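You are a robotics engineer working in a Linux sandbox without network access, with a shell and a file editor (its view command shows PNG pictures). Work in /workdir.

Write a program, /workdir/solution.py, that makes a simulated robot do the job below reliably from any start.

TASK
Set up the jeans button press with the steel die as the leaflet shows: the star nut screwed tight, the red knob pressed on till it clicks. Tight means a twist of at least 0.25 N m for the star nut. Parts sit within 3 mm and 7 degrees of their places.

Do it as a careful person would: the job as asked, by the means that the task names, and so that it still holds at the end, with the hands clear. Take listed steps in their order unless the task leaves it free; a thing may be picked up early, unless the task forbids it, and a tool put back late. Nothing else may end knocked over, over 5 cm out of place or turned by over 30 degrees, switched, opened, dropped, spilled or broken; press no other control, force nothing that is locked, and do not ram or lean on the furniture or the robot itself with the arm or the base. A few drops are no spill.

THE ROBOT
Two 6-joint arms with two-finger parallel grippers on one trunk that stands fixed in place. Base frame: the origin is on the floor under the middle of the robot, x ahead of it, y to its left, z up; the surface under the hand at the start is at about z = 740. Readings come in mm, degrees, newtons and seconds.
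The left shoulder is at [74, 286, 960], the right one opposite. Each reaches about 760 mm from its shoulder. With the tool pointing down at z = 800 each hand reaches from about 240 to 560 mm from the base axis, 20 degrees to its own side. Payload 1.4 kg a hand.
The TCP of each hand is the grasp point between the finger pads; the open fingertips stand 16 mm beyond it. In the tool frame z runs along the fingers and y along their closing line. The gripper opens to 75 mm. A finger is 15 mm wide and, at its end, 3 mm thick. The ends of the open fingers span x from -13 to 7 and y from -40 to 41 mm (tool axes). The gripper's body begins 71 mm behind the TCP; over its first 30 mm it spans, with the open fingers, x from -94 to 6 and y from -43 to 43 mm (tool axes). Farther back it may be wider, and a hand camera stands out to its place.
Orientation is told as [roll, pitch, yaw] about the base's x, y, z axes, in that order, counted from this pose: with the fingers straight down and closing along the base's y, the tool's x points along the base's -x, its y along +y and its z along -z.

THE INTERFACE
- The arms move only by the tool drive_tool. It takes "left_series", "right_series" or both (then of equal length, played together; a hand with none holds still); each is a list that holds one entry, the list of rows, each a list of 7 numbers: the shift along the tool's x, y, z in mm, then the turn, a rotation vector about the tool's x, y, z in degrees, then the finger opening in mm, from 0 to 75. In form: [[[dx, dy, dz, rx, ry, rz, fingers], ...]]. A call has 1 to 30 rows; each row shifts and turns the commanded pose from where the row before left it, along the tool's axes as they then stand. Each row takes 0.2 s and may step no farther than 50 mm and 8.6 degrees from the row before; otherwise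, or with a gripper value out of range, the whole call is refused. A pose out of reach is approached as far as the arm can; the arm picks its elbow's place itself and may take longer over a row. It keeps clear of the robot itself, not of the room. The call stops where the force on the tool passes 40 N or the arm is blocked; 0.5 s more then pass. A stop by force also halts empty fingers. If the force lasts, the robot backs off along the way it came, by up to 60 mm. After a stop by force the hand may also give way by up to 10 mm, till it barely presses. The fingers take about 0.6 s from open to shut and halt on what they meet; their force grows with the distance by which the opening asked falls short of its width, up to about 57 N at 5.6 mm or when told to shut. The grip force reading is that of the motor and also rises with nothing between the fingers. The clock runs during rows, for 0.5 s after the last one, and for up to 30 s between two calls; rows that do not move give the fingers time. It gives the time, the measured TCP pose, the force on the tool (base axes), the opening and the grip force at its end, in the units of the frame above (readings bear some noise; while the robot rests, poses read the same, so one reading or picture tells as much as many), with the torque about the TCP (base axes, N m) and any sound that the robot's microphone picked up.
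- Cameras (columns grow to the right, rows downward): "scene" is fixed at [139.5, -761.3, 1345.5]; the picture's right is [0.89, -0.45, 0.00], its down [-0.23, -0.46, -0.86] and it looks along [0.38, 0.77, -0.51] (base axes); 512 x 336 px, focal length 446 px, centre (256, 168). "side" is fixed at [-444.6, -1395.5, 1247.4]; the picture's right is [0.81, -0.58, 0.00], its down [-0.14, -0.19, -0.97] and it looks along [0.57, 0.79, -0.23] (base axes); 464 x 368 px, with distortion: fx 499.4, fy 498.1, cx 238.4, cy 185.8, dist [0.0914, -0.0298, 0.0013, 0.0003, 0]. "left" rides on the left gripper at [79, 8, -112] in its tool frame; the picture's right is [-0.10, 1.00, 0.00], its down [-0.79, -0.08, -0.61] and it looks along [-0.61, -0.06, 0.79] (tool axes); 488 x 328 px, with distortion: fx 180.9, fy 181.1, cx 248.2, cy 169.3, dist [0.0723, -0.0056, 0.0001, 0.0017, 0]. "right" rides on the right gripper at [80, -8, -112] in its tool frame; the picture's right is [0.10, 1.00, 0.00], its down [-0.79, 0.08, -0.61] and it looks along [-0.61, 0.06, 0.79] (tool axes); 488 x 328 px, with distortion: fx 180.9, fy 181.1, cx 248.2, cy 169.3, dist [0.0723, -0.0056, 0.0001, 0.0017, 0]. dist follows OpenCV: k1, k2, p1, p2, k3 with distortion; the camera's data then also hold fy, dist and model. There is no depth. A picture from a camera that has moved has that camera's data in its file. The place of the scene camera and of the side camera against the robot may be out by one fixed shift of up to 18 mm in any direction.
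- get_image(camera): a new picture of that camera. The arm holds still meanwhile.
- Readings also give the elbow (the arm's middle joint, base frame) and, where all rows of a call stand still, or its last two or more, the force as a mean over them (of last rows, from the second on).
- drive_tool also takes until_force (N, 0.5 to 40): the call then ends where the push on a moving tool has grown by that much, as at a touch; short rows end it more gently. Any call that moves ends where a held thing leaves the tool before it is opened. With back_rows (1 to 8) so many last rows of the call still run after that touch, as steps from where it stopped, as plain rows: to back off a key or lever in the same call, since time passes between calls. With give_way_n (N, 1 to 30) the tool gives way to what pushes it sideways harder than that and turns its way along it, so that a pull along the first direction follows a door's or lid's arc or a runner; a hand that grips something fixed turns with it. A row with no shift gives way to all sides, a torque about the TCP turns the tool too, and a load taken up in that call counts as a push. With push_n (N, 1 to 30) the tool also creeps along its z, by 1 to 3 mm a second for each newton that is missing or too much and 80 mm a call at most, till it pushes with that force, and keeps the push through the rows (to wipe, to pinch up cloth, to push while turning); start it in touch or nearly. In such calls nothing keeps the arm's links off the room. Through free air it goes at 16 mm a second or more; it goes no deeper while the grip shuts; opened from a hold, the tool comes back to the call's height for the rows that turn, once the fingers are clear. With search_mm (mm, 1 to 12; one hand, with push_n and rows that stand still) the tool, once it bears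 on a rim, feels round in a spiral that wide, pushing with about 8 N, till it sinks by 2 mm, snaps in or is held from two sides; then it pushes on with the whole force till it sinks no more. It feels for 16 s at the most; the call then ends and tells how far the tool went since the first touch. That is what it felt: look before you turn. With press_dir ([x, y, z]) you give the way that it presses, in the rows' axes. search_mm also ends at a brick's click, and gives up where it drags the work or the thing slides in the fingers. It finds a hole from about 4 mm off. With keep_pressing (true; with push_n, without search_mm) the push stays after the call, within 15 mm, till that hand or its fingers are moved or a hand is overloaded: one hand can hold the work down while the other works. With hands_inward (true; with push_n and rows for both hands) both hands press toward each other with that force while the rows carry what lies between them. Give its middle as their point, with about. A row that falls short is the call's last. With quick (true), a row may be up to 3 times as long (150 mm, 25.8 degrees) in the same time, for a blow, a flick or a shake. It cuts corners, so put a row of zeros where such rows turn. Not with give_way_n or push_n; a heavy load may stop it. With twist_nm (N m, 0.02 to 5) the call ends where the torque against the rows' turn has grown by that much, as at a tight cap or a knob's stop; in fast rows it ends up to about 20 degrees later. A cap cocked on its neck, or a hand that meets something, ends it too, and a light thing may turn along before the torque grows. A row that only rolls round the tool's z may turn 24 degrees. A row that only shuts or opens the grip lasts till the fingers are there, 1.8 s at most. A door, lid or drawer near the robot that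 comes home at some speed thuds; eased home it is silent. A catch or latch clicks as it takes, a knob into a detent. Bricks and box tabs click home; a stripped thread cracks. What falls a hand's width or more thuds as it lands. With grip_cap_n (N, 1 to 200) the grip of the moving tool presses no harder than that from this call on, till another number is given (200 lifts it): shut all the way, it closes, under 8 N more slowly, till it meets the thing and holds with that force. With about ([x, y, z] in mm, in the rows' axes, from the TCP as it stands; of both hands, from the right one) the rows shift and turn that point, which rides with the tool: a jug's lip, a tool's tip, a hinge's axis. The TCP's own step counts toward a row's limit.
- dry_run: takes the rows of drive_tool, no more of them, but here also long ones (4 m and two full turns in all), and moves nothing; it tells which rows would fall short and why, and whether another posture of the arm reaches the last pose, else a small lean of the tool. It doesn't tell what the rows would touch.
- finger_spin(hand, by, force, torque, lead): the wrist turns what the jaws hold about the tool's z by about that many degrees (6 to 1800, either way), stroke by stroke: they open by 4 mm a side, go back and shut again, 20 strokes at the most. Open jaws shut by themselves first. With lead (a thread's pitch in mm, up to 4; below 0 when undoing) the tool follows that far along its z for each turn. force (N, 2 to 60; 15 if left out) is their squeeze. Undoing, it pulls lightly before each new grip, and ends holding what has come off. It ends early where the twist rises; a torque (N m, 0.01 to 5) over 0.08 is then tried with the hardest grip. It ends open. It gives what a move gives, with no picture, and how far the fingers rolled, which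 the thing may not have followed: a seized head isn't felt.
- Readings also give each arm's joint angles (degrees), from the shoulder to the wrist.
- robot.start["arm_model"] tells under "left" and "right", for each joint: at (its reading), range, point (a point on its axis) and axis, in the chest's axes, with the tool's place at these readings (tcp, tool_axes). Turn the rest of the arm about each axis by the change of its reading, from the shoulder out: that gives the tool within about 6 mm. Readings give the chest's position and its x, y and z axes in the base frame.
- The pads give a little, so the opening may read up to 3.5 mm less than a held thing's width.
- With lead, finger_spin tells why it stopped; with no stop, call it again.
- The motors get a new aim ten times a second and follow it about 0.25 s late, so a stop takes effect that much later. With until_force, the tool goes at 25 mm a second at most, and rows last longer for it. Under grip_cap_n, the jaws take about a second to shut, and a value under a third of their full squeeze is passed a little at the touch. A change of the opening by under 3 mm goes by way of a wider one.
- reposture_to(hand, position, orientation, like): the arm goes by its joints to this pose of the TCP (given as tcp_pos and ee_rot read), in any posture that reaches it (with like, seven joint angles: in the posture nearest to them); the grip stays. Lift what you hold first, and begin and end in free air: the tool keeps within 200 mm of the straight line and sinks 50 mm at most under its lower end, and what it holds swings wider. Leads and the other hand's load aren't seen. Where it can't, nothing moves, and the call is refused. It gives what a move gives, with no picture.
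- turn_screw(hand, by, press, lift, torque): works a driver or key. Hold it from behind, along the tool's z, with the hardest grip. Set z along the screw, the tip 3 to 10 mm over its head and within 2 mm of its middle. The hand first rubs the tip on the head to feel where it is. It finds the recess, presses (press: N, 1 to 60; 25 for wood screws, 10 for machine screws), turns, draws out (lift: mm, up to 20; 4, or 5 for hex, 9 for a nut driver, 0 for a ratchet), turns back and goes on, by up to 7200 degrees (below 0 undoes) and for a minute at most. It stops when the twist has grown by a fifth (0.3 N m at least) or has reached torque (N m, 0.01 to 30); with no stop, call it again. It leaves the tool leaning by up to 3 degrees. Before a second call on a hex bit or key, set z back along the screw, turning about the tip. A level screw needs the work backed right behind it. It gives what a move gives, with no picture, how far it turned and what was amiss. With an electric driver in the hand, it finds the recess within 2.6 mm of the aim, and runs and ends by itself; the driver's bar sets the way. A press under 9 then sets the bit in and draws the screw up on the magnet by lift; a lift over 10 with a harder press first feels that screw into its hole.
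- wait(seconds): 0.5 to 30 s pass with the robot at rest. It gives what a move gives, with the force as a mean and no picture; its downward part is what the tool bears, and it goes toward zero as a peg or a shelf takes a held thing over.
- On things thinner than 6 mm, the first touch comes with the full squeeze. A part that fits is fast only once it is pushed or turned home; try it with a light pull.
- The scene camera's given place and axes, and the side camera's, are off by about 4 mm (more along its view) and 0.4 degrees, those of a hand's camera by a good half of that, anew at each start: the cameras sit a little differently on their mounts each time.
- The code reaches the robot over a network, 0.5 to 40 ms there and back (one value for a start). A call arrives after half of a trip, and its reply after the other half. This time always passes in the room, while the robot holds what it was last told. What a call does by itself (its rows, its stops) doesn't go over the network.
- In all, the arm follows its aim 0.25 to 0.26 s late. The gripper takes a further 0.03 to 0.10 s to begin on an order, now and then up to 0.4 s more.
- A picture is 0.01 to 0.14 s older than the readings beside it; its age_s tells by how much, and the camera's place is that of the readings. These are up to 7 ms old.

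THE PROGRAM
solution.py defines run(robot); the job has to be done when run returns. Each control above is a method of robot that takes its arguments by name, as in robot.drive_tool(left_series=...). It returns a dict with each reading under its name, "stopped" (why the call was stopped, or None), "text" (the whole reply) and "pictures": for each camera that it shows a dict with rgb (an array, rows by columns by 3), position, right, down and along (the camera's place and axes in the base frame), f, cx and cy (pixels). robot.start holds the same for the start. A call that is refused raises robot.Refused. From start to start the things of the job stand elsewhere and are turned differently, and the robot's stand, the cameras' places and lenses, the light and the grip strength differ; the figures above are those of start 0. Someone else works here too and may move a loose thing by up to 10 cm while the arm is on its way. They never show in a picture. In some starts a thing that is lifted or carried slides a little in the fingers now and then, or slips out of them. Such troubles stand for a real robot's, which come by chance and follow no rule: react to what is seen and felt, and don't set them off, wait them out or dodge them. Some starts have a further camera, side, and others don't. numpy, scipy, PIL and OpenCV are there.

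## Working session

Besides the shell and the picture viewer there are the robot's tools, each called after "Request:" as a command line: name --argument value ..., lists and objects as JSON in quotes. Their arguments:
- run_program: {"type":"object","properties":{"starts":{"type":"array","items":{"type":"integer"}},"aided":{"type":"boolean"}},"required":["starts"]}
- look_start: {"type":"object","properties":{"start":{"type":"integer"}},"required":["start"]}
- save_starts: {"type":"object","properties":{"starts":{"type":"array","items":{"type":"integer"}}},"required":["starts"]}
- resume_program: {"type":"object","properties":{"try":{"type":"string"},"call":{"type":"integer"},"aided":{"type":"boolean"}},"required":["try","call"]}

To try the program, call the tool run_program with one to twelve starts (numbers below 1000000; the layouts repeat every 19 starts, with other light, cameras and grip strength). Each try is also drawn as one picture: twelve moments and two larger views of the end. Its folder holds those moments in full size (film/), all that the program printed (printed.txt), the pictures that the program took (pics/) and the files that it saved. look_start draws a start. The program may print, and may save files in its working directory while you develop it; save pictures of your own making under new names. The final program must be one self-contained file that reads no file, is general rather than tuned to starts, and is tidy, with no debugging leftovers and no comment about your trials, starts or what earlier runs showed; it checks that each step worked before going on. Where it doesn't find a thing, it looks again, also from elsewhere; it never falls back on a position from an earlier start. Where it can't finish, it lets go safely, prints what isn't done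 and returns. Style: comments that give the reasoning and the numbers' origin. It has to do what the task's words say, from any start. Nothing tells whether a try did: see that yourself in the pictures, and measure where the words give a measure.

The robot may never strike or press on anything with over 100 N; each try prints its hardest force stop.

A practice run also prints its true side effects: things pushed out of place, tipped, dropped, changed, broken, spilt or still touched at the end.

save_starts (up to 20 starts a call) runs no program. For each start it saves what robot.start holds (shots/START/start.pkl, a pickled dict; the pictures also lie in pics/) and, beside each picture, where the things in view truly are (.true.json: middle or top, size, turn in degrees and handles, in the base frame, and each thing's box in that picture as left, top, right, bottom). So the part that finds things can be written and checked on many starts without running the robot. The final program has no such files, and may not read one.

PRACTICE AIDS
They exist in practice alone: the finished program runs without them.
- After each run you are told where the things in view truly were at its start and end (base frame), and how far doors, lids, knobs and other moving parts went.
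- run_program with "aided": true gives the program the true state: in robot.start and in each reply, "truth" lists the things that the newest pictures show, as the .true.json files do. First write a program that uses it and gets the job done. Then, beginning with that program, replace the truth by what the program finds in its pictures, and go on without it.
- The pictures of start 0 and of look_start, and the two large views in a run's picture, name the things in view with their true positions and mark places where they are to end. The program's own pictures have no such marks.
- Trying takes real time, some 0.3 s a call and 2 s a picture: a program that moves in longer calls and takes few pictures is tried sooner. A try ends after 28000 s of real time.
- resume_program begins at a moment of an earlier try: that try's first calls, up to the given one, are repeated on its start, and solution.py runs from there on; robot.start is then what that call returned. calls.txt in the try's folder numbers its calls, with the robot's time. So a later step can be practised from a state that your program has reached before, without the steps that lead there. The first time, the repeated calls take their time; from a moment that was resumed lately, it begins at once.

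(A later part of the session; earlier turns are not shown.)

```bash
cd /workdir; cat src/24_handling.py src/25_camera.py src/30_kin.py src/40_state.py
```

```text
# ----------------------------------------------------------------------------------------------
# Handling: how each part can lie, be held and be fitted.
# ----------------------------------------------------------------------------------------------
PINCH = np.array([0.0, 0.0, 9.0])       # the point of the pads that holds a part: 6 mm from the tips
ROUND = 24                              # a round part is tried in steps of 15 degrees
LEANS = np.arange(-180, 180, 5)


class Handling:
    """`turns`: how often the part repeats round its axis; `flips`: whether it is the same upside
    down. `grips`: (point, closing line, width, reluctance). `downs`: the sides it can rest on."""

    def __init__(self, name, turns, flips, grips, downs):
        shape = SHAPES[name]
        self.round = turns == ROUND
        same = [upright((0, 0, 0), 360 * k / turns) for k in range(turns)]
        self.symmetries = np.array(same + [T @ pose(EZ * shape.height, rot(EY * math.pi)) for T in same] * flips)
        self.tools, self.widths, self.reluctance = [], [], []
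        for point, closing, width, reluctance in grips:
            x = EX if abs(closing[2]) > 0.5 else cross(closing, EZ)
            for lean in LEANS:
                R = np.c_[x, closing, cross(x, closing)] @ tool_axes(0, lean)
                self.tools.append(pose(point - R @ PINCH, R))
                self.widths.append(width)
                self.reluctance.append(reluctance)
        self.tools, self.widths, self.reluctance = map(np.array, (self.tools, self.widths, self.reluctance))
        self.rests = []         # poses on a surface at z = 0, with the middle over the origin
        for down in unit(downs):
            y = EZ if abs(down[1]) > 0.5 else EY
            R = np.array([cross(y, -down), y, -down])
            self.rests.append(pose([*-(R @ shape.middle)[:2], (shape.points @ down).max()], R))


# Grips leave the fingertips 2 mm or more above whatever the part is set on. The slanting rests
# are those on two rims: the ram on its foot and collar, the nut and knob on hub and edge.
HANDLING = {name: Handling(name, *how) for name, how in {
    "die": (ROUND, False, [(EZ * 21.5, EY, 22, 0), (EZ * 5, EY, 12, 1)], [-EZ, EX, EZ]),
    "ring": (ROUND, True, [(EZ * 12.5, EY, 32, 0)], [-EZ, EX]),
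    "riser": (4, True, [(EZ * 37, EY, 32, 0)], [-EZ, EX]),
    "head": (1, False, [(EZ * 14, s * axis, width, 0) for axis, width in ((EY, 36), (EZ, 28)) for s in (1, -1)],
             [-EZ, EZ, EY, -EY, EX, -EX]),
    "nut": (ROUND, False, [(EZ * 15, EY, 44, 0), (EZ * 4, EY, 22, 2)], [-EZ, EZ, (0.65, 0, -0.76)]),
    "spring": (ROUND, True, [(EZ * 21, EY, 18, 0)], [-EZ, EX]),
    "ram": (ROUND, False, [(EZ * 68, EY, 24, 0), (EZ * 48, EY, 12, 2)], [-EZ, (1, 0, -0.097), EZ]),
    "knob": (ROUND, False, [(EZ * 20, EY, 39, 0)], [-EZ, EZ, (0.88, 0, -0.47)]),
}.items()}

# Where each part belongs, in the leaflet's order: its place in the base's axes, how far it slides
# in from where it can first touch, and its weight (N, from the force readings while it is held).
Seat = namedtuple("Seat", "place stroke weight")
SEATS = {
    "die": Seat((0, 0, PLATE_TOP - 12), 12.0, 0.45),
    "ring": Seat((0, 0, PLATE_TOP), 13.0, 0.6),
    "riser": Seat((POST_X, 0, PLATE_TOP), POST_TOP - PLATE_TOP, 2.7),
    "head": Seat((POST_X / 2, 0, 70), POST_TOP - 70, 2.5),
    "nut": Seat((POST_X, 0, 98), STUD_TOP - 98, 0.3),
    "spring": Seat((0, 0, 93), 5.0, 0.2),
    "ram": Seat((0, 0, 57.5), 63.5, 0.6),
    "knob": Seat((0, 0, 133.5), 10.0, 0.4),
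}


# ----------------------------------------------------------------------------------------------
# Pictures
# ----------------------------------------------------------------------------------------------
def sample(image, pixels, border=cv2.BORDER_REPLICATE):
    """The image at (rows, columns, 2) pixel places, between pixels too."""
    return cv2.remap(image, np.ascontiguousarray(pixels, np.float32), None, cv2.INTER_CUBIC, borderMode=border)


class Picture:
    def __init__(self, camera, data):
        self.camera = camera
        self.focal = np.array([data["f"], data.get("fy", data["f"])], float)
        self.centre = np.array([data["cx"], data["cy"]], float) + PIXEL_ORIGIN
        self.dist = np.array(data.get("dist", np.zeros(5)), float)
        u, _, vt = np.linalg.svd(np.array([data["right"], data["down"], data["along"]], float).T)
        self.told = pose(data["position"], u @ vt)
        self.rgb = np.asarray(data["rgb"])
        self.size = np.array(self.rgb.shape[1::-1])
        self.image = self._balanced(self.rgb.astype(np.float32)) ** np.float32(GAMMA)
        self._slopes = {}

    @staticmethod
    def _balanced(rgb):
        """Scale the colours so that the grey table, the commonest bright colour, reads 1."""
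        flat = rgb[::4, ::4].reshape(-1, 3) + 1
        bright = flat[flat.sum(1) > 0.6 * np.percentile(flat.sum(1), 85)]
        tint = np.log(bright[:, [0, 2]] / bright[:, 1:2])
        mode = np.median(tint, 0)
        for width in (0.1, 0.05, 0.04):
            weight = np.exp(-dots(tint - mode, tint - mode) / (2 * width ** 2)) + 1e-9
            mode = weight @ tint / weight.sum()
        return rgb / (weight @ bright / weight.sum()).astype(np.float32)

    @staticmethod
    def _evener(colours):
        """Undoes GAMMA for the strength of an edge, so that edges in the shade count too."""
        return (colours.mean(-1).clip(0) + 0.02) ** (1 / GAMMA - 1) / GAMMA

    def project(self, points):
        """Pixels of points in the camera's axes; those far out of view get a place off the picture."""
        k1, k2, p1, p2, k3 = self.dist
        depth = np.maximum(points[..., 2], 1e-3)
        x, y = points[..., 0] / depth, points[..., 1] / depth
        r2 = x * x + y * y
        gain = 1 + r2 * (k1 + r2 * (k2 + r2 * k3))
        lens = np.stack([x * gain + 2 * p1 * x * y + p2 * (r2 + 2 * x * x),
                         y * gain + p1 * (r2 + 2 * y * y) + 2 * p2 * x * y], -1)
        return np.where((r2 < 6)[..., None], lens * self.focal + self.centre, -999.0)

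    def rays(self, pixels):
        """Unit sight lines through pixels, in the camera's axes."""
        pixels = np.asarray(pixels, float)
        K = np.array([[self.focal[0], 0, self.centre[0]], [0, self.focal[1], self.centre[1]], [0, 0, 1]])
        flat = cv2.undistortPointsIter(pixels.reshape(-1, 1, 2), K, self.dist, None, None,
                                       (cv2.TERM_CRITERIA_COUNT, 12, 0)).reshape(-1, 2)
        return unit(np.c_[flat, np.ones(len(flat))]).reshape(pixels.shape[:-1] + (3,))

    def inside(self, pixels, border=3):
        return ((pixels > border) & (pixels < self.size - 1 - border)).all(-1)

    def trace(self, points, normals):
        """Outline points in the camera's axes -> pixels, outward unit normals in the picture,
        and how many pixels the outline moves for each mm along its normal."""
        pixels = self.project(points)
        along = self.project(points + 0.1 * unit(cross(normals, points))) - pixels
        across = self.project(points + 0.1 * normals) - pixels
        outward = unit(along[:, ::-1] * [1, -1])
        scale = dots(outward, across) * 10
        return pixels, outward * np.sign(scale)[:, None], np.abs(scale)

    def edges(self, pixels, outward, paints, span):
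        """The three clearest edges within `span` pixels across each outline point: their offsets
        (pixels, outward) and strengths (change per pixel, in table brightnesses)."""
        t = np.arange(-span - 1.5, span + 1.6, 0.5)
        line = pixels[:, None] + t[None, :, None] * outward[:, None]
        aside = 0.8 * outward[:, None, ::-1] * [1, -1]
        colours = sum(sample(self.image, line + k * aside) for k in (-1, 0, 1)) / 3
        level = colours @ PAINT_WEIGHTS[paints].swapaxes(1, 2)
        slope = (level[:, 4:] - level[:, :-4] + level[:, 3:-1] - level[:, 1:-3]).max(2) / 3
        before, here, after = slope[:, :-2], slope[:, 1:-1], slope[:, 2:]
        strength = np.where((here >= before) & (here > after), here, 0.0).clip(0)
        strength = strength * self._evener(colours[:, 3:-3])
        offset = t[3:-3] + (0.25 * (after - before) / np.maximum(2 * here - before - after, 1e-6)).clip(-0.3, 0.3)
        best = np.argsort(-strength, axis=1)[:, :3]
        return np.take_along_axis(offset, best, 1), np.take_along_axis(strength, best, 1)

    def slopes(self, paint):
        """The x and y slopes of a paint's two sums, with a blank frame round them."""
        if paint not in self._slopes:
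            smooth = cv2.GaussianBlur(self.image, (0, 0), 0.6)
            evener = self._evener(cv2.GaussianBlur(self.image, (0, 0), 1.0))
            self._slopes[paint] = [[np.pad(cv2.Sobel(smooth @ weights, -1, *order, scale=0.125) * evener, FRAME)
                                    for order in ((1, 0), (0, 1))] for weights in PAINT_WEIGHTS[paint]]
        return self._slopes[paint]

    def on_edge(self, paint, pick, nx, ny):
        """How clearly (0 to 1) an edge with the normal (nx, ny) shows at the places that `pick`
        takes out of a framed picture."""
        clear = 0.0
        for slopes in self.slopes(paint):
            gx, gy = map(pick, slopes)
            clear = np.maximum(clear, gx * nx + gy * ny - np.abs(gx * ny - gy * nx))
        return clear / (clear + (0.02 if paint == STEEL else 0.05))

    def shift_scores(self, pixels, outward, paints, span):
        """How well the outline lies on edges (0 to 1) for each whole shift of up to `span` pixels."""
        total = np.zeros((2 * span + 1,) * 2, np.float32)
        corner = np.rint(pixels).astype(int) + FRAME - span
        for paint in np.unique(paints):
            which = paints == paint
            nx, ny = outward[which].astype(np.float32).T[:, :, None, None]
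            columns, rows = corner[which].T
            total += self.on_edge(paint, lambda s: sliding_window_view(s, total.shape)[rows, columns], nx, ny).sum(0)
        return total / len(pixels)


# ----------------------------------------------------------------------------------------------
# Kinematics of one arm: a swivel, three pitch joints, a sideways wrist joint and a roll.
# ----------------------------------------------------------------------------------------------
MOVING_JOINTS = [0, 1, 3, 4, 5, 6]      # the third of the seven readings is a stand-in


class Linkage:
    def __init__(self, model, chest_position, side):
        self.side = side
        at = np.array(model["at"], float)[MOVING_JOINTS] * DEG
        points = np.array(model["point"], float)[MOVING_JOINTS] + chest_position
        axes = unit(np.array(model["axis"], float)[MOVING_JOINTS])
        self.limits = np.array(model["range"], float)[MOVING_JOINTS]
        self.foot = np.r_[points[0, :2], points[1, 2]]
        self.shoulder = norm(points[1] - self.foot)
        upper, fore = points[2] - points[1], points[3] - points[2]
        self.lengths = np.array([norm(upper), norm(fore)])
        self.straight = at[2] - math.acos(unit(upper) @ unit(fore))      # elbow reading, arm stretched
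        wrist = points[4] + axes[4] * ((points[5] - points[4]) @ axes[4])
        self.drop = norm(wrist - points[3])
        self.hand = np.array(model["tool_axes"]) @ (np.array(model["tcp"]) + chest_position - wrist)

    def forward(self, q):
        """Joint angles (..., 6; degrees) -> the tool's pose, and a point and the axis of each joint."""
        a, s = np.moveaxis(np.asarray(q) * DEG, -1, 0)[..., None], self.side
        out = np.cos(a[0]) * EX - s * np.sin(a[0]) * EY
        pitch = cross(EZ, out)
        upper, fore, link = (np.sin(t) * out + np.cos(t) * EZ
                             for t in (a[1], a[1] + a[2] - self.straight, a[1] + a[2] + a[3]))
        shoulder = self.foot + self.shoulder * out
        elbow = shoulder + self.lengths[0] * upper
        knuckle = elbow + self.lengths[1] * fore
        wrist = knuckle + self.drop * link
        x = cross(pitch, link)
        z = np.sin(a[4]) * link - s * np.cos(a[4]) * pitch
        turned = np.cos(a[5]) * x - s * np.sin(a[5]) * cross(z, x)
        R = np.stack([turned, cross(z, turned), z], -1)
        points = np.stack([self.foot + 0 * out, shoulder, elbow, knuckle, wrist, wrist], -2)
        axes = np.stack([-s * EZ + 0 * out, pitch, pitch, pitch, -s * x, -s * z], -2)
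        return poses(wrist + R @ self.hand, R), points, axes

    def joints(self, T):
        """Tool poses (..., 4, 4) -> joint angles with the elbow up. Beyond the arm's reach the
        elbow angle goes on falling, so that `slack` turns negative."""
        R, s = T[..., :3, :3], self.side
        wrist = T[..., :3, 3] - R @ self.hand - self.foot
        out = unit(wrist * [1, 1, 0])
        pitch = cross(EZ, out)
        z = R[..., 2]
        total = np.arctan2(dots(z, out), z[..., 2]) % (2 * math.pi)
        r = dots(wrist, out) - self.shoulder - self.drop * np.sin(total)
        h = wrist[..., 2] - self.drop * np.cos(total)
        upper, fore = self.lengths
        cosine = (r * r + h * h - upper ** 2 - fore ** 2) / (2 * upper * fore)
        bend = np.arccos(np.clip(cosine, -1, 1))
        lift = np.arctan2(r, h) - np.arctan2(fore * np.sin(bend), upper + fore * np.cos(bend))
        x = np.cos(total)[..., None] * out - np.sin(total)[..., None] * EZ
        return np.stack([-s * np.arctan2(out[..., 1], out[..., 0]), lift,
                         bend + self.straight - np.maximum(cosine - 1, 0), total - lift - bend - self.straight,
                         np.arccos(np.clip(-s * dots(z, pitch), -1, 1)),
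                         -s * np.arctan2(dots(R[..., 0], cross(z, x)), dots(R[..., 0], x))], -1) / DEG

    def slack(self, q):
        """Degrees left to the nearest joint limit. Within 12 degrees of straight the elbow gains
        under 3 mm of reach and the arm no longer follows its rows."""
        low = self.limits[:, 0].copy()
        low[2] = self.straight / DEG + 12
        return np.minimum(q - low, self.limits[:, 1] - q).min(-1)

    def jacobian(self, q, point):
        """The twist at `point` for one radian at each joint."""
        _, points, axes = self.forward(q)
        return np.c_[cross(axes, point - points), axes].T


# ----------------------------------------------------------------------------------------------
# What is known, and how well. One Kalman filter holds the arms' errors, the cameras' mounts and
# the places of all things, so that each picture improves all of them together. Its frame is the
# base frame made level with the table.
# ----------------------------------------------------------------------------------------------
class Belief:
    def __init__(self):
        self.x = np.zeros(0)
        self.P = np.zeros((0, 0))

    def add(self, count):
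        self.x, self.P = np.pad(self.x, (0, count)), np.pad(self.P, (0, count))
        return slice(len(self.x) - count, len(self.x))

    def reset(self, where, covariance, mean=0.0):
        self.x[where] = mean
        self.P[where] = self.P[:, where] = 0
        self.P[where, where] = covariance

    def fade(self, where, keep, covariance):
        """Let a passing error be partly forgotten, toward its usual spread."""
        self.x[where] *= keep
        self.P[where] *= keep
        self.P[:, where] *= keep
        self.P[where, where] += (1 - keep ** 2) * covariance


class Frame:
    """An uncertain pose, fixed in the room or riding on a parent (an arm or another frame)."""

    def __init__(self, belief, T, covariance, parent=None):
        self.belief, self.where = belief, belief.add(6)
        self.put(T, covariance, parent)

    def put(self, T, covariance, parent=None):
        self.guess, self.parent = T, parent
        self.belief.reset(self.where, covariance)

    def loosen(self, covariance):
        self.belief.P[self.where, self.where] += covariance

    @property
    def local(self):
        return twisted(self.guess, self.belief.x[self.where])

    @property
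    def pose(self):
        return self.local if self.parent is None else self.parent.pose @ self.local

    def locate(self):
        """The pose in the room, and its twist for a unit change of each unknown."""
        outer, J = (np.eye(4), np.zeros((6, len(self.belief.x)))) if self.parent is None else self.parent.locate()
        T = outer @ self.local
        J = carried(T[:3, 3] - outer[:3, 3]) @ J
        J[:, self.where] = both(outer[:3, :3])
        return T, J


class Thing(Frame):
    def __init__(self, belief, name, T, covariance):
        super().__init__(belief, T, covariance)
        self.name, self.shape = name, SHAPES[name]

    @property
    def middle(self):
        return apply(self.pose, self.shape.middle)
```

```bash
cd /workdir; cat src/45_arm.py src/50_world.py
```

```text
# ----------------------------------------------------------------------------------------------
# One arm: its readings, its errors and its body.
# ----------------------------------------------------------------------------------------------
# The joints act as springs (N m per radian), from the force readings while pressing on the table.
JOINT_STIFFNESS = np.array([80.0, 80.0, 80.0, 10.0, 10.0, 10.0])
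# True against read joint angles, from a bundle adjustment of hand-camera pictures: mean and spread
# of the offsets (degrees), flex (degrees per N m of weight) and play to either side (degrees).
OFFSET_MEAN = np.array([0.0, 0.0, 0.15, -0.2, 0.0, 0.0])
OFFSET_SPREAD = np.array([0.4, 0.6, 0.6, 3.0, 2.0, 3.5])
FLEX = np.array([0.0, 0.07, 0.0, 0.35, 0.27, 0.0])
PLAY = np.array([0.1, 0.0, 0.0, 0.16, 0.12, 0.0])

# One finger, triangulated from its camera at several openings: (x, y outward from the pad, z) in
# the tool's axes. It is a wedge with a straight edge on the camera's side and a web behind.
FINGER_SECTIONS = np.array([[[6.5, 0, 15], [6.5, 2.4, 15], [-3.5, 2, 15], [-3.5, 0, 15]],
                            [[6.5, 1, -13], [6.5, 7.6, -13], [-29, 6, -13], [-29, 1, -13]],
                            [[6.5, 3, -56], [6.5, 25, -56], [-70, 25, -56], [-70, 3, -56]]])
# The finger's edges that its own camera sees against the table, and how many points to try on each.
FINGER_EDGES = [([6.34, 2.9, 13], [6.27, 7.57, -13], 10), ([6.27, 7.57, -13], [6.41, 23.13, -50.5], 16),
                ([-49.4, 2.16, -35], [-8.1, -0.5, 10], 16), ([7, 0.8, 12.6], [7, 1.6, 12.6], 2)]
FINGER_PLANES = [ConvexHull(FINGER_SECTIONS[i:i + 2].reshape(-1, 3)).equations for i in (0, 1)]
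PALM = Shape(DARK).box(102, 100, -100, -56, -43.5).lathe([(33, -200), (33, -100)], -44).done()
TIP_SPHERES = 24        # the first rows of Arm.hand_spheres lie on the last 20 mm of the fingers


class Arm:
    def __init__(self, belief, name, start):
        self.belief, self.name = belief, name
        self.side = 1 if name == "left" else -1
        self.linkage = Linkage(start["arm_model"][name], np.array(start["chest position"], float), self.side)
        self.offsets, self.footing, self.passing = belief.add(6), belief.add(6), belief.add(6)
        self.held = None
        self.swivel_play = 0.0
        self.q = self.linkage.joints(self._told(start))
        self.read(start)
        # Where the joints should be, what they were told (ahead of that under load), and the fingers.
        self.aim, self.told, self.jaws = self.q, self.q, 75.0
        belief.reset(self.offsets, np.diag(OFFSET_SPREAD ** 2), OFFSET_MEAN)
        belief.reset(self.footing, spread([4, 4, 4], [0.3, 0.6, 0.4]), [0, -1, -2, 0, -0.85 * DEG, 0])
        belief.reset(self.passing, self.PASSING)
        # The fingertips are only millimetres off although the wrist is degrees off: at the start's
        # posture the offsets turn the hand about its TCP.
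        self.pivot = self.linkage.jacobian(self.q, self._told(start)[:3, 3])[:3] * DEG
        # The mount is the one the robot tells, give or take 1.3 mm, and 3.5 mm along its view.
        told = inverse(self._told(start)) @ Picture(name, start["pictures"][name]).told
        self.mount = pose([79.5, 7.8 * self.side, -112.0], told[:3, :3])
        self.told_shift = self._told(start)[:3, :3] @ (told - self.mount)[:3, 3]
        axes = both(self.mount[:3, :3])
        self.camera = Frame(belief, self.mount, axes @ spread([1.3, 1.3, 3.5], 0.2) @ axes.T, self)

    PASSING = spread(0.6, 0.13)     # what the error model leaves unexplained at a posture

    def _told(self, readings):
        turn = Rotation.from_euler("xyz", readings[self.name + "_ee_rot"], degrees=True).as_matrix()
        return pose(readings[self.name + "_tcp_pos"], turn @ FINGERS_DOWN)

    def read(self, readings):
        self.opening = float(readings[self.name + "_opening"])
        self.force = np.array(readings[self.name + "_force"], float)
        self.torque = np.array(readings[self.name + "_ft_torque"], float)
        self._moved_to(self.linkage.joints(self._told(readings)))

    def read_picture(self, picture):
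        """The camera's told place is a finer reading of the joints than the TCP's."""
        self._moved_to(self.linkage.joints(shifted(picture.told, -self.told_shift) @ inverse(self.mount)))

    def _moved_to(self, q):
        step, self.q = q - self.q, q
        # No weight loads the swivel, so its play trails behind each move.
        self.swivel_play = float(np.clip(self.swivel_play - step[0], -PLAY[0], PLAY[0]))
        self.belief.fade(self.passing, math.exp(-math.sqrt(norm(step) / 25)), self.PASSING)

    def _joint_errors(self, q):
        T, points, axes = self.linkage.forward(q)
        # Rough masses (kg) of the upper arm, forearm, wrist and hand, and the joints that bear them.
        centres = [(points[..., i, :] + points[..., i + 1, :]) / 2 for i in (1, 2, 3)]
        centres.append(T[..., :3, 3] + T[..., :3, :3] @ np.array([-44, 0, -110.0]))
        load = sum(9.81e-3 * mass * dots(cross(centre[..., None, :] - points, -EZ), axes) * (np.arange(6) <= last)
                   for centre, mass, last in zip(centres, (1.2, 0.85, 0.46, 1.0), (1, 2, 3, 5)))
        return self.belief.x[self.offsets] + FLEX * load + PLAY * np.tanh(load / 0.1)

    def _footing(self):
        x = self.belief.x
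        R = rot(x[self.footing][3:])
        return pose(self.linkage.foot - R @ self.linkage.foot + x[self.footing][:3] - self.pivot @ x[self.offsets], R)

    def _true(self):
        q = self.q + self._joint_errors(self.q)
        q[0] += self.swivel_play
        return q, twisted(self._footing() @ self.linkage.forward(q)[0], self.belief.x[self.passing])

    @property
    def pose(self):
        """Where the tool truly is."""
        return self._true()[1]

    def locate(self):
        q, T = self._true()
        J = np.zeros((6, len(self.belief.x)))
        J[:, self.offsets] = self.linkage.jacobian(q, apply(inverse(self._footing()), T[:3, 3])) * DEG
        J[:3, self.offsets] -= self.pivot
        J[:, self.footing] = carried(T[:3, 3] - self.linkage.foot)
        J[:, self.passing] = np.eye(6)
        return T, J

    def joints_for(self, T):
        """The joint readings at which the tool truly has the poses T (..., 4, 4)."""
        q = self.linkage.joints(inverse(self._footing()) @ T)
        return q - self._joint_errors(q)

    def pose_at(self, q):
        return self._footing() @ self.linkage.forward(q + self._joint_errors(q))[0]

    def give(self, q, lifts):
        """How far (degrees) the joints give at q when the hand lifts with (point in the tool's
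        axes, newtons) pairs."""
        T, points, axes = self.linkage.forward(q)
        give = np.zeros_like(q)
        for point, force in lifts:
            lever = (T[..., :3, :3] @ point + T[..., :3, 3])[..., None, :] - points
            give += cross(axes, lever)[..., 2] / 1000 * force / JOINT_STIFFNESS / DEG
        return give

    def hand_spheres(self, opening):
        """(x, y, z, radius) rows that cover the hand, in the tool's axes."""
        tip, knee, root = FINGER_SECTIONS
        sections = [tip + share * (knee - tip) for share in (0, 0.33, 0.67)]
        sections += [knee + share * (root - knee) for share in (0, 0.25, 0.5, 0.75, 1)]
        finger = [[*p, 1] for section in sections for p in section]
        finger += [[*(section[1] + section[2]) / 2, 1] for section in sections[3:]]
        finger += [[x, 17, -63, 8] for x in (0, -22, -44, -66, -88)] + [[-88, 0, -63, 8]]
        rows = [[x, s * (y + opening / 2), z, r] for x, y, z, r in finger for s in (1, -1)]
        rows += [[x, y, -80, 21] for x in (-13, -44, -76) for y in (-27, 0, 27)]
        rows += [[-80, 0, -108, 20], [-44, 0, -115, 36], [-44, 0, -145, 36], [-44, 0, -175, 38]]
        rows += [[x, 6 * self.side, -122, 8] for x in (5, 25, 45, 62)] + [[86.5, 8 * self.side, -121, 17]]
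        return np.array(rows, float)

    def link_spheres(self, q):
        """Centres (..., 10, 3) and radii that cover the arm behind the hand."""
        _, p, axes = self.linkage.forward(q + self.belief.x[self.offsets])
        shoulder, elbow, knuckle, wrist = (p[..., i, :] for i in (1, 2, 3, 4))
        centres = [wrist + 50 * self.side * axes[..., 4, :]]
        centres += [knuckle + share * (elbow - knuckle) for share in (0, 0.2, 0.4, 0.6, 0.8, 1)]
        centres += [elbow + share * (shoulder - elbow) for share in (0.3, 0.6, 0.9)]
        return apply(self._footing(), np.stack(centres, -2)), np.array([42, 48, 42, 45, 52, 60, 60, 45, 45, 55.0])

    def spheres(self, q, opening=None):
        """Centres and radii for the hand and the arm at the joint readings q (..., 6)."""
        T, hand = self.pose_at(q), self.hand_spheres(self.opening if opening is None else opening)
        links, radii = self.link_spheres(q)
        centres = hand[:, :3] @ np.swapaxes(T[..., :3, :3], -1, -2) + T[..., None, :3, 3]
        return np.concatenate([centres, links], -2), np.r_[hand[:, 3], radii]


class Screen:
    """An arm as it stood when a picture was taken, for what it hides there."""

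    def __init__(self, arm, own_camera):
        self.into_tool, self.opening = inverse(arm.pose), arm.opening
        self.centres, self.radii = arm.link_spheres(arm.q)
        self.margin = 0.6 if own_camera else 1.5

    def hides(self, points, eye):
        sight = eye - points
        share = (dots(self.centres - points[:, None], sight[:, None]) / dots(sight, sight)[:, None]).clip(0, 1)
        miss = np.linalg.norm(points[:, None] + share[..., None] * sight[:, None] - self.centres, axis=2)
        points, eye = apply(self.into_tool, points), apply(self.into_tool, eye)
        hidden = (miss < self.radii).any(1) | PALM.hides(points, eye, self.margin)
        for side in (1, -1):
            start, end = (p * [1, side, 1] - EY * self.opening / 2 for p in (points, eye))
            for planes in FINGER_PLANES:
                outside = start @ planes[:, :3].T + planes[:, 3] - self.margin
                rate = (end - start) @ planes[:, :3].T
                t = -outside / np.where(np.abs(rate) < 1e-9, 1e-9, rate)
                hidden |= np.where(rate < 0, t, 0).max(1).clip(0) < np.where(rate >= 0, t, 1).min(1).clip(None, 1)
        return hidden


# ----------------------------------------------------------------------------------------------
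# Following the things from picture to picture.
# ----------------------------------------------------------------------------------------------
# The order in which things are fitted: the surest first, as each narrows the search for the next.
FIT_ORDER = ["base", "head", "block", "riser", "knob", "nut", "ring", "spring", "ram", "die"]


def fit_outline(picture, start, prior, points, normals, paints):
    """Move an outline (own axes) from the pose `start` (camera axes), known up to the twist
    covariance `prior`, onto the picture's edges. Gives the pose, the information matrix and
    gradient that the edges hold about it, and the share of the outline that lies on edges."""
    def traced(twist):
        T = twisted(start, twist)
        P, N = apply(T, points), normals @ T[:3, :3].T
        pixels, outward, scale = picture.trace(P, N)
        pixels = pixels.clip(0, picture.size - 1)
        return T, pixels, outward, np.c_[N, cross(P - T[:3, 3], N)] * scale[:, None]

    def likeliest(H, g):
        return prior @ np.linalg.solve(np.eye(6) + H @ prior, g)

    twist = np.zeros(6)
    _, _, outward, J = traced(twist)
    doubt = math.sqrt(2 * dots(J @ prior, J).mean())
    if doubt > 1.0:
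        # Too unsure to take the nearest edge: try whole shifts first, and with them several
        # amounts of the one other motion that bends the outline most.
        shift = np.linalg.lstsq(outward, J, rcond=None)[0]
        rest = J - outward @ shift
        root = np.linalg.cholesky(prior + 1e-12 * np.eye(6))
        _, sizes, ways = np.linalg.svd(rest @ root, full_matrices=False)
        steps = min(4, int(1.5 * sizes[0] / math.sqrt(len(J))))
        span, thin, trials = int(min(3.5 * doubt + 1, FRAME - 1)), max(1, len(J) // 70), []
        for amount in np.linspace(-2.7, 2.7, 2 * steps + 1) if steps else [0.0]:
            bent = root @ ways[0] * amount
            bent[:3] -= np.linalg.lstsq(shift[:, :3], shift @ bent, rcond=None)[0]
            _, pixels, normal, _ = traced(bent)
            offsets = np.arange(-span, span + 1) / doubt
            scores = (picture.shift_scores(pixels[::thin], normal[::thin], paints[::thin], span)
                      * np.exp(-0.02 * (offsets ** 2 + offsets[:, None] ** 2 + amount ** 2)))
            row, column = np.unravel_index(scores.argmax(), scores.shape)
            trials.append((scores.max(), J @ bent + outward @ [column - span, row - span]))
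        twist = likeliest(J.T @ J / 4, J.T @ max(trials, key=lambda trial: trial[0])[1] / 4)
    rounds = [(5, 2.0)] * 2 * (doubt > 5) + [(3, 1.2), (3, 0.8), (2, 0.5), (2, 0.5)]
    for span, width in rounds:
        T, pixels, outward, J = traced(twist)
        offsets, strengths = picture.edges(pixels, outward, paints, span)
        best = (strengths * np.exp(-offsets ** 2 / (8 * width ** 2))).argmax(1)[:, None]
        offset, strength = (np.take_along_axis(a, best, 1)[:, 0] for a in (offsets, strengths))
        support = strength ** 2 / (strength ** 2 + np.where(paints == STEEL, 0.025, 0.04) ** 2)
        support /= 1 + (offset / width) ** 4
        # An edge is good to 0.6 px (steel: 1 px), and points under 2 px apart tell nothing new.
        crowd = np.exp(-dots(pixels - pixels[:, None], pixels - pixels[:, None]) / 2).sum(1)
        weight = support / crowd / np.where(paints == STEEL, 1.0, 0.6) ** 2
        # Blur, shade and the lens shift or swell a whole outline by about 0.15 px; no number of
        # points makes up for that.
        full = np.c_[J, outward, np.ones(len(J))]
        H, g = full.T @ (full * weight[:, None]), full.T @ (weight * offset)
        shared = np.linalg.solve(H[6:, 6:] + np.eye(3) / 0.15 ** 2, H[6:, :6]).T
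        H, g = H[:6, :6] - shared @ H[6:, :6], g[:6] - shared @ g[6:]
        twist = likeliest(H, g + H @ twist)
    return T, H, g, float(support.mean())


class World:
    def __init__(self, start):
        self.belief = Belief()
        self.arms = {name: Arm(self.belief, name, start) for name in ("left", "right")}
        self.cameras = {name: arm.camera for name, arm in self.arms.items()}
        for name in ("scene", "side"):
            if name in start["pictures"]:
                # Told within a fixed 18 mm, another 4 mm and 0.4 degrees.
                told = Picture(name, start["pictures"][name]).told
                self.cameras[name] = Frame(self.belief, told, spread(11, 0.45))
        self.things = {}
        self.clutter = np.zeros((0, 3))     # points on whatever else lies on the table

    def other(self, arm):
        return self.arms["right" if arm.name == "left" else "left"]

    def place(self, name, T, covariance, parent=None):
        if name not in self.things:
            self.things[name] = Thing(self.belief, name, T, covariance)
        self.things[name].put(T, covariance, parent)
        return self.things[name]

    def release(self, arm):
        """The held part stays behind where it is now."""
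        thing, arm.held = arm.held, None
        thing.put(thing.pose, spread(1.5, 2))
        return thing

    def stamp(self, picture):
        """Note on the picture where its camera and the arms are now."""
        picture.pose = self.cameras[picture.camera].pose
        picture.screens = [Screen(arm, name == picture.camera) for name, arm in self.arms.items()]
        return picture

    def hidden(self, picture, points, but=()):
        """Which points (in the room) do the arms or the known things hide in the picture?"""
        eye = picture.pose[:3, 3]
        hidden = np.zeros(len(points), bool)
        if len(points):
            for screen in picture.screens:
                hidden |= screen.hides(points, eye)
            sight = unit(points - eye)
            for name, thing in self.things.items():
                T = thing.pose
                off = apply(T, thing.shape.middle) - eye
                near = np.linalg.norm(off - (sight @ off)[:, None] * sight, axis=1) < thing.shape.reach
                if name not in but and near.any():
                    hidden[near] |= thing.shape.hides(apply(inverse(T), points[near]), apply(inverse(T), eye), 0.3)
        return hidden

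    def outline(self, picture, name, T):
        """The visible outline (own axes) of a thing at the pose T."""
        eye = picture.pose[:3, 3]
        points, normals, paints = SHAPES[name].outline(apply(inverse(T), eye))
        keep = picture.inside(picture.project(apply(inverse(picture.pose) @ T, points)))
        points, normals, paints = points[keep], normals[keep], paints[keep]
        placed, outward = apply(T, points), normals @ T[:3, :3].T
        sight = unit(placed - eye)
        keep = ~self.hidden(picture, placed - 2.5 * sight, but=[name])
        # In front of the black robot a black part shows no edge.
        backed = np.zeros(len(points), bool)
        for screen in picture.screens if len(points) else ():
            backed |= screen.hides(placed + outward + 300 * sight, eye)
        keep &= ~(backed & (paints == DARK) & (SHAPES[name].paint == DARK))
        if name == "head" and "base" in self.things and len(points):       # blue on blue differs only in shade
            into = inverse(self.things["base"].pose)
            backed = SHAPES["base"].hides(apply(into, placed + outward + 300 * sight), apply(into, eye))
            paints = np.where(backed & (paints == BLUE), STEEL, paints)
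        return points[keep], normals[keep], paints[keep]

    def relative(self, camera, frame):
        """A frame's pose in a camera's axes, and its twist there for each unknown."""
        (C, JC), (T, JT) = camera.locate(), frame.locate()
        return inverse(C) @ T, both(C[:3, :3].T) @ (JT - carried(T[:3, 3] - C[:3, 3]) @ JC)

    def measure(self, picture, frame, outline, least):
        """Fit an outline and, if at least the share `least` of it is found, learn from it."""
        belief, camera = self.belief, self.cameras[picture.camera]
        start, A = self.relative(camera, frame)
        prior = A @ belief.P @ A.T
        found, H, g, share = fit_outline(picture, start, prior, *outline)
        surprise = twist_between(start, found)
        if surprise @ np.linalg.solve(prior + spread(0.15, 0.05), surprise) > 40:
            return 0.0
        if share >= least:
            before = belief.x.copy()
            for _ in range(3 if norm(surprise[:3]) > 3 else 1):
                now, A = self.relative(camera, frame)
                gain = belief.P @ A.T @ np.linalg.inv(np.eye(6) + H @ A @ belief.P @ A.T)
                belief.x = before + gain @ (g + H @ (twist_between(now, found) + A @ (belief.x - before)))
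            P = belief.P - gain @ H @ A @ belief.P
            belief.P = (P + P.T) / 2
            self.stamp(picture)
        return share

    def measure_mount(self, picture):
        """Find how a hand's camera sits on its mount from the outline of the open fingers."""
        arm = self.arms[picture.camera]
        points, tangents = [], []
        for side in (1, -1):
            for a, b, count in FINGER_EDGES:
                a, b = ((np.array(p) + EY * arm.opening / 2) * [1, side, 1] for p in (a, b))
                points += list(a + (b - a) * np.linspace(0.1, 0.9, count)[:, None])
                tangents += [(b - a) * side] * count
        points = np.array(points)
        normals = unit(cross(np.array(tangents), points - arm.mount[:3, 3]))
        return self.measure(picture, arm, (points, normals, np.full(len(points), DARK)), 0.5)

    def digest(self, picture, names=FIT_ORDER, learn=True):
        """Learn from every known thing in view. Gives, for each that should show, the share of
        its outline that was found."""
        self.stamp(picture)
        shares = {}
        for name in sorted((n for n in names if n in self.things), key=lambda n: self.things[n].parent is not None):
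            thing = self.things[name]
            outline = self.outline(picture, name, thing.pose)
            size = thing.shape.reach * picture.focal[0] / norm(thing.middle - picture.pose[:3, 3])
            if len(outline[0]) >= 15 and size > 6:
                shares[name] = self.measure(picture, thing, outline, least_share(name) if learn else math.inf)
                if learn and thing.parent is None and name != "base":
                    # A loose thing creeps a little, and a poor fit may mean that its place is wrong.
                    doubt = 0.1 if shares[name] >= least_share(name) else 0.8
                    thing.loosen(spread([doubt, doubt, 0], [0, 0, doubt]))
        return shares

    def clearance(self, centres, radii, but=()):
        """Distance from spheres (..., n, 3) to the table, the things and the clutter, up to 40 mm."""
        flat, radii = centres.reshape(-1, 3), np.broadcast_to(radii, centres.shape[:-1]).ravel()
        room = np.minimum(flat[:, 2] - TABLE_Z - radii, 40.0)
        for name, thing in self.things.items():
            if name not in but:
                near = np.linalg.norm(flat - thing.middle, axis=1) < thing.shape.reach + radii + 40
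                if near.any():
                    gap = thing.shape.distance(apply(inverse(thing.pose), flat[near])) - radii[near]
                    room[near] = np.minimum(room[near], gap)
        if len(self.clutter):
            room = np.minimum(room, cKDTree(self.clutter).query(flat, distance_upper_bound=100)[0] - radii)
        return room.reshape(centres.shape[:-1])

    def arm_clearance(self, arm, centres, radii, other_q=None):
        """Least distance from one arm's spheres (..., n, 3) to the other arm."""
        other = self.other(arm)
        theirs, their_radii = other.spheres(other.q if other_q is None else other_q)
        theirs = theirs.reshape(-1, 3)
        their_radii = np.resize(their_radii, len(theirs))
        flat = centres.reshape(-1, *centres.shape[-2:])
        gaps = [(cdist(c, theirs) - their_radii - radii[:, None]).min() for c in flat]
        return np.reshape(gaps, centres.shape[:-2])


def least_share(name):
    """How much of an outline must be found for a thing to count as seen. The sides of polished
    steel mirror the table and often do not show at all."""
    return 0.3 if SHAPES[name].paint == STEEL else 0.4
```

```bash
cd /workdir; cat src/60_plan.py src/70_motion.py
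```

```text
# ----------------------------------------------------------------------------------------------
# Planning: grips, viewpoints and ways through the air. Costs are squared shortfalls from a
# comfortable margin, scaled so that 1 is a mild drawback.
# ----------------------------------------------------------------------------------------------
GAP = 16.0          # how much wider than a part the fingers open for it
LIFT = 45.0         # how far a part is raised straight up before it travels
HOVER = 24.0        # how far above the first touch a part arrives: the stud, a slide and some sag
CRUISE = TABLE_Z + 125      # the TCP travels above the tallest loose part, wherever that has been put
PARKED = np.array([-5.0, -5.0, 100.0, 70.0, 90.0, 0.0])     # drawn in before its own shoulder


def shortfall(value, comfortable, scale):
    return (np.maximum(comfortable - value, 0) / scale) ** 2


def grip_costs(world, arm, name, T, others):
    """The cost of each (symmetry, grip) on a part at the pose T. The arm must also reach with the
    part at the poses `others`."""
    how = HANDLING[name]
    holds = how.symmetries[:, None] @ how.tools
    tools = T @ holds
    costs = np.full(tools.shape[:2], np.inf)
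    usable = (np.abs(tools[..., 2, 1]) < 0.11) & (tools[..., 2, 2] < 0.1)
    slack = np.min([arm.linkage.slack(arm.joints_for(P @ holds[usable])) for P in [T, *others]], 0)
    costs[usable] = np.where(slack > 3, shortfall(slack, 25, 10), np.inf)
    for width in np.unique(how.widths):
        which = np.isfinite(costs) & (how.widths == width)
        if not which.any():
            continue
        q = arm.joints_for(tools[which])
        centres, radii = arm.spheres(q, width + GAP)
        room = world.clearance(centres, radii, but=[name])
        own = SHAPES[name].distance(apply(inverse(T), centres.reshape(-1, 3))).reshape(room.shape) - radii
        tips, body = room[:, :TIP_SPHERES].min(1), room[:, TIP_SPHERES:].min(1)
        lean = np.arccos(-tools[which][:, 2, 2].clip(-1, 1)) / DEG
        cost = (shortfall(tips, 6, 3) + shortfall(body, 18, 6) + (lean / 40) ** 2
                + ((q[:, 4] - 90) / 50) ** 2 + (q[:, 5] / 100) ** 2)
        costs[which] += np.where((tips > -0.5) & (body > 4) & (own.min(1) > 2), cost, np.inf)
    return costs


def resting_costs(world, arm, name, T):
    return grip_costs(world, arm, name, T, [shifted(T, EZ * LIFT)])


def mouth_of(name):
    """The middle of a part's hole or shank, on its underside, in its own axes."""
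    return EX * POST_X / 2 * (name == "head")


def seat_of(world, name):
    base = world.things["base"].pose
    seat = upright(apply(base, SEATS[name].place), yaw_of(base))
    if name == "knob":      # the ram leans a little on its spring, so aim at its pin
        seat[:2, 3] = apply(world.things["ram"].pose, EZ * SHAPES["ram"].height)[:2]
    return seat


def seating_costs(world, arm, name):
    seat = seat_of(world, name)
    others = [shifted(seat, EZ * (SEATS[name].stroke + HOVER))]
    if name == "nut":       # it must be turned well into its thread before it can be let go
        others += [seat @ upright((0, 0, 0), turn) for turn in (-45, -90)]
    return grip_costs(world, arm, name, seat, others)


def free_spots(world, name, count=8):
    """Spread-out places on the table with room for a part. They lie among the things that stood
    on the table at the start, so the table is there."""
    x, y = np.meshgrid(np.arange(290, 561, 15.0), np.arange(-300, 501, 15.0))
    spots = np.c_[x.ravel(), y.ravel(), np.full(x.size, TABLE_Z)]
    spots = spots[(spots[:, :2] @ world.floor[:, :2].T + world.floor[:, 2]).max(1) < 15]
    room = np.min([thing.shape.distance(apply(inverse(thing.pose), spots + EZ * 10))
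                   for other, thing in world.things.items() if other != name], 0)
    if len(world.clutter):
        room = np.minimum(room, cKDTree(world.clutter).query(spots)[0])
    room -= SHAPES[name].reach
    chosen = []
    for i in np.argsort(-room):
        if room[i] > 20 and len(chosen) < count and all(norm(spots[i] - spot) > 70 for spot in chosen):
            chosen.append(spots[i])
    return chosen


class Transfer:
    """One hand takes a part with one grip to its seat or, to grip it anew, to a `stop`."""

    def __init__(self, name, arm, grip, stop):
        self.name, self.arm, self.grip, self.stop = name, arm, grip, stop
        self.width = HANDLING[name].widths[grip]


def plan_transfer(world, name):
    """The first leg of the cheapest way to bring a part to its seat, with up to four stops on
    the table to turn it over or change hands."""
    arms, how = list(world.arms.values()), HANDLING[name]

    def best(costs_for):
        return np.concatenate([costs_for(arm).min(0) + how.reluctance / 2 for arm in arms])

    def transfer(choice, stop=None):
        return Transfer(name, arms[choice // len(how.tools)], choice % len(how.tools), stop)

    here = best(lambda arm: resting_costs(world, arm, name, world.things[name].pose))
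    onward = best(lambda arm: seating_costs(world, arm, name))
    direct = here + onward
    note("plan", name, direct.min())  #dev
    if direct.min() < 14:
        return transfer(direct.argmin())
    stops = [upright(spot, yaw) @ rest for spot in free_spots(world, name) for rest in how.rests
             for yaw in ([0] if how.round and abs(rest[2, 2]) > 0.99 else range(0, 360, 30))]
    costs = np.array([best(lambda arm: resting_costs(world, arm, name, T)) for T in stops])
    if stops:
        for _ in range(4):
            left = (costs + onward).min(1) + 8      # what remains from each stop, and its own risk
            onward = np.minimum(onward, (costs + left[:, None]).min(0))
        total = here + costs + left[:, None]
        note("plan with stops", total.min())  #dev
        if total.min() < direct.min():
            stop, choice = np.unravel_index(total.argmin(), total.shape)
            return transfer(choice, stops[stop])
    if np.isfinite(direct.min()):
        return transfer(direct.argmin())
    raise Stuck(f"no hand can bring the {name} to its place")


def plan_strokes(world, arm):
    """The yaw at which a stroke on the nut begins, the hand's lean and the stroke's angle. The stud
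    is out of reach for an upright hand, so the leaning hand swings round it."""
    seat = seat_of(world, "nut")
    costs = grip_costs(world, arm, "nut", seat, [shifted(seat, EZ * SEATS["nut"].stroke)])[:, :len(LEANS)]
    # The worst posture along each stroke, and a cost for the many new grips that short strokes need.
    totals = np.array([np.max([np.roll(costs, k, 0) for k in range(steps + 1)], 0) + 60 / steps
                       for steps in range(1, 11)])
    steps, start, lean = np.unravel_index(totals.argmin(), totals.shape)
    return yaw_of(seat) + start * 360 / ROUND, LEANS[lean], (steps + 1) * 360 / ROUND


def viewpoints(world, arm, target, distances, slopes):
    """Joint readings from which an arm's camera sees a point past its own fingers, well clear of
    everything; with the camera's places and the postures' costs."""
    axes, sights = [], []
    for bearing in range(0, 360, 15):
        for slope in slopes:
            # The clear part of the picture lies 0 to 25 degrees in front of the tool's z.
            for aside, ahead in ((0, 12), (0, 24), (-35, 20), (35, 20)):
                axes.append(tool_axes(bearing + aside, 90 - slope - ahead))
                sights.append(towards(bearing) * math.cos(slope * DEG) - EZ * math.sin(slope * DEG))
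    eyes = (target - np.multiply.outer(distances, sights)).reshape(-1, 3)
    axes = np.tile(axes, (len(distances), 1, 1))
    q = arm.joints_for(poses(eyes - axes @ arm.mount[:3, 3], axes))
    slack = arm.linkage.slack(q)
    keep = (slack > 5) & (q[:, 0] > -25) & (q[:, 0] < 65)       # off the room's walls and the trunk
    q, eyes, slack = q[keep], eyes[keep], slack[keep]
    centres, radii = arm.spheres(q)
    keep = world.clearance(centres, radii).min(1) > 25
    keep &= (centres[..., 2] - radii).min(1) > TABLE_Z + 100     # above any part that has been moved
    keep &= (centres[:, :-5, 0] - radii[:-5]).min(1) > 110       # the hand stays in front of the trunk
    keep[keep] = world.arm_clearance(arm, centres[keep], radii) > 40
    cost = shortfall(slack, 15, 15) + ((q[:, 4] - 90) / 120) ** 2 + np.abs(q - arm.q).max(1) / 400
    return q[keep], eyes[keep], cost[keep]


def densified(path, step):
    """A joint path with points no more than `step` degrees apart."""
    legs = [np.linspace(a, b, int(np.abs(b - a).max() / step) + 2)[1:] for a, b in zip(path, path[1:])]
    return np.concatenate([path[:1], *legs])


def raised(arm, T, height, drawn=0.0):
    """Joint readings above the tool pose T, drawn toward the shoulder so as to stay in reach."""
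    out = (T[:3, 3] - arm.linkage.foot) * [1, 1, 0]
    rise = max(height - T[2, 3], 0)
    q = arm.joints_for(shifted(T, EZ * rise - unit(out) * min(0.5 * rise + drawn, max(norm(out) - 260, 0))))
    q[2] = max(q[2], arm.linkage.straight / DEG + 15)
    return q.clip(arm.linkage.limits[:, 0] + 3, arm.linkage.limits[:, 1] - 3)


def route(world, arm, goal):
    """A joint path to `goal` that keeps the arm and its load off everything, or None."""
    held = arm.held
    load = apply(held.local, held.shape.points[::len(held.shape.points) // 50]) if held else np.zeros((0, 3))
    ends = [arm.pose_at(q) for q in (arm.q, goal)]

    def is_clear(path):
        q = densified(path, 2.0)
        T = arm.pose_at(q)
        centres, radii = arm.spheres(q)
        centres = np.concatenate([centres, load @ np.swapaxes(T[:, :3, :3], 1, 2) + T[:, None, :3, 3]], 1)
        radii = np.r_[radii, np.ones(len(load))]
        gone = np.r_[0, np.linalg.norm(np.diff(T[:, :3, 3], axis=0), axis=1).cumsum()]
        for room, wanted in ((world.clearance(centres, radii, [held.name] if held else []).min(1), 20),
                             (world.arm_clearance(arm, centres, radii), 30)):
            # Near its ends the path can be no clearer than the ends themselves.
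            if (room + 2 < np.minimum(wanted, np.minimum(room[0] + gone / 8, room[-1] + (gone[-1] - gone) / 8))).any():
                return False
        return True

    near = norm((ends[0] - ends[1])[:2, 3]) < 60
    if near and is_clear([arm.q, goal]):
        return [goal]
    cruise = CRUISE + (held.shape.height if held else 0)
    for extra, drawn in ((0, 0), (40, 0), (80, 0), (130, 0), (80, 80), (190, 0), (130, 160), (240, 160)):
        path = [arm.q, *(raised(arm, T, cruise + extra, drawn) for T in ends), goal]
        if is_clear(path):
            return path[1:]
    return None


# ----------------------------------------------------------------------------------------------
# Moving and looking
# ----------------------------------------------------------------------------------------------
class Driver:
    def __init__(self, robot, world):
        self.robot, self.world = robot, world
        self.sounds = ""

    def call(self, arm, rows, **options):
        """Runs rows, and tells whether they ran to their end."""
        reply = self.robot.drive_tool(**{arm.name + "_series": [np.round(rows, 4).tolist()]}, **options)
        width = arm.opening
        for each in self.world.arms.values():
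            each.read(reply)
        self.sounds += "".join(line for line in reply["text"].splitlines() if line.startswith("heard"))
        whole = not reply["stopped"] and "out of reach" not in reply["text"]
        if not whole or "push_n" in options:        # the robot then goes on from the measured pose
            arm.aim = arm.told = arm.q
        if arm.held and (arm.opening < min(width - 4, 9) or "left the" in (reply["stopped"] or "")):
            thing = self.world.release(arm)
            raise Lost(f"the {thing.name} slipped out of the fingers")
        return whole

    def follow(self, arm, path, pace=35.0, turn=7.5, still=0, press=0.0, **options):
        """Leads the aim through joint readings, at up to `pace` mm and `turn` degrees a row. The
        soft joints are told to go as much farther as they will give under the held part's weight
        and under a push of `press` newtons straight down its hole."""
        q = densified([arm.aim, *path], 0.5)
        T = arm.linkage.forward(q)[0]
        steps = np.linalg.norm(np.diff(T[:, :3, 3], axis=0), axis=1) / pace
        turns = np.linalg.norm(np.diff(T[:, :3, :3], axis=0), axis=(1, 2)) / math.sqrt(2) / (turn * DEG)
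        gone = np.r_[0, (np.maximum(steps, turns) + 1e-9).cumsum()]
        count = math.ceil(gone[-1])
        # The first and last rows of a long move are half as long, to start and stop softly.
        marks = np.linspace(0.5, gone[-1] - 0.5, count) if count > 2 else np.linspace(0, gone[-1], count + 1)[1:-1]
        aims = np.array([np.interp(np.r_[marks, [gone[-1]] * (1 + still)], gone, joint) for joint in q.T]).T
        lifts = []
        if arm.held:
            lifts = [(apply(arm.held.local, arm.held.shape.middle), SEATS[arm.held.name].weight),
                     (apply(arm.held.local, mouth_of(arm.held.name)), -press)]
        told = aims + arm.give(aims, lifts)
        if np.abs(told[0] - aims[0] - arm.told + arm.aim).max() > 0.5:      # a change of load comes first
            ramp = densified([arm.told, arm.aim + told[0] - aims[0]], 1.5)[1:]
            aims, told = np.r_[[arm.aim] * len(ramp), aims], np.r_[ramp, told]
        T = arm.linkage.forward(np.r_[[arm.told], told])[0]
        rows = [[*move[:3, 3], *rotvec(move[:3, :3]) / DEG, arm.jaws] for move in np.linalg.inv(T[:-1]) @ T[1:]]
        for first in range(0, len(rows), 30):
            last = min(first + 30, len(rows)) - 1
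            arm.aim, arm.told = aims[last], told[last]
            if not self.call(arm, rows[first:last + 1], **options):
                return False
        return True

    def trace(self, arm, tools, **options):
        """Moves the aim as the tool would move from the first of these poses through the others."""
        q = arm.joints_for(np.array(tools))
        q = q[1:] - q[0] + arm.aim
        if arm.linkage.slack(q).min() < min(arm.linkage.slack(arm.aim) - 0.5, -4):
            raise Stuck(f"the {arm.name} arm is at the end of its reach")
        return self.follow(arm, list(q), **options)

    def nudge(self, arm, twist, **options):
        """Moves the aim along a straight line by a twist (or a plain shift) in the room's axes."""
        twist, T = np.pad(np.asarray(twist, float), (0, 6 - len(twist))), arm.pose_at(arm.aim)
        count = int(max(norm(twist[:3]) / 8, norm(twist[3:]) / (3 * DEG))) + 1
        return self.trace(arm, [twisted(T, twist * k / count) for k in range(count + 1)], **options)

    def relax(self, arm, press=0.0):
        """Takes all strain out of the arm where it stands, but for a straight push."""
        arm.aim = arm.q
        self.follow(arm, [arm.q], press=press)

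    def settle(self, arm, T, within, weights=(1, 1, 1), tries=6):
        """The joints stick, so the aim is moved by what is missing until the tool is at T."""
        for _ in range(tries):
            miss = twist_between(arm.pose, T)
            if norm(miss[:3] * weights) < within and norm(miss[3:]) < within * DEG:
                break
            if np.abs(arm.aim - arm.q).max() > 4:       # friction accounts for about 1 degree
                self.relax(arm)
                raise Stuck(f"something holds the {arm.name} hand back")
            self.nudge(arm, miss * (1.0 if norm(miss[:3]) > 5 else 0.9), pace=15)

    def set_jaws(self, arm, opening):
        arm.jaws = opening
        self.call(arm, [[0, 0, 0, 0, 0, 0, opening]])

    def travel(self, arm, goal):
        """Through free air to the joint readings `goal`; the other arm makes way if it must."""
        if np.abs(goal - arm.q).max() < 1.5:
            return
        path, other = route(self.world, arm, goal), self.world.other(arm)
        if path is None and other.held is None and goal is not PARKED:
            self.travel(other, PARKED)
            path = route(self.world, arm, goal)
        if path is None:
            raise Stuck(f"the {arm.name} arm has no free way")
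        if not self.follow(arm, path, pace=28.0 if arm.held else 40.0):
            raise Stuck(f"the {arm.name} arm was stopped on its way")

    def shoot(self, camera):
        picture = Picture(camera, self.robot.get_image(camera=camera)["pictures"][camera])
        if camera in self.world.arms:
            self.world.arms[camera].read_picture(picture)
        return self.world.stamp(picture)

    def look(self, camera, names=FIT_ORDER):
        """Takes a picture and learns from it. Gives the share of each outline that was found."""
        picture = self.shoot(camera)
        shares = self.world.digest(picture, names)
        looked(self.world, picture, shares)  #dev
        return shares
```

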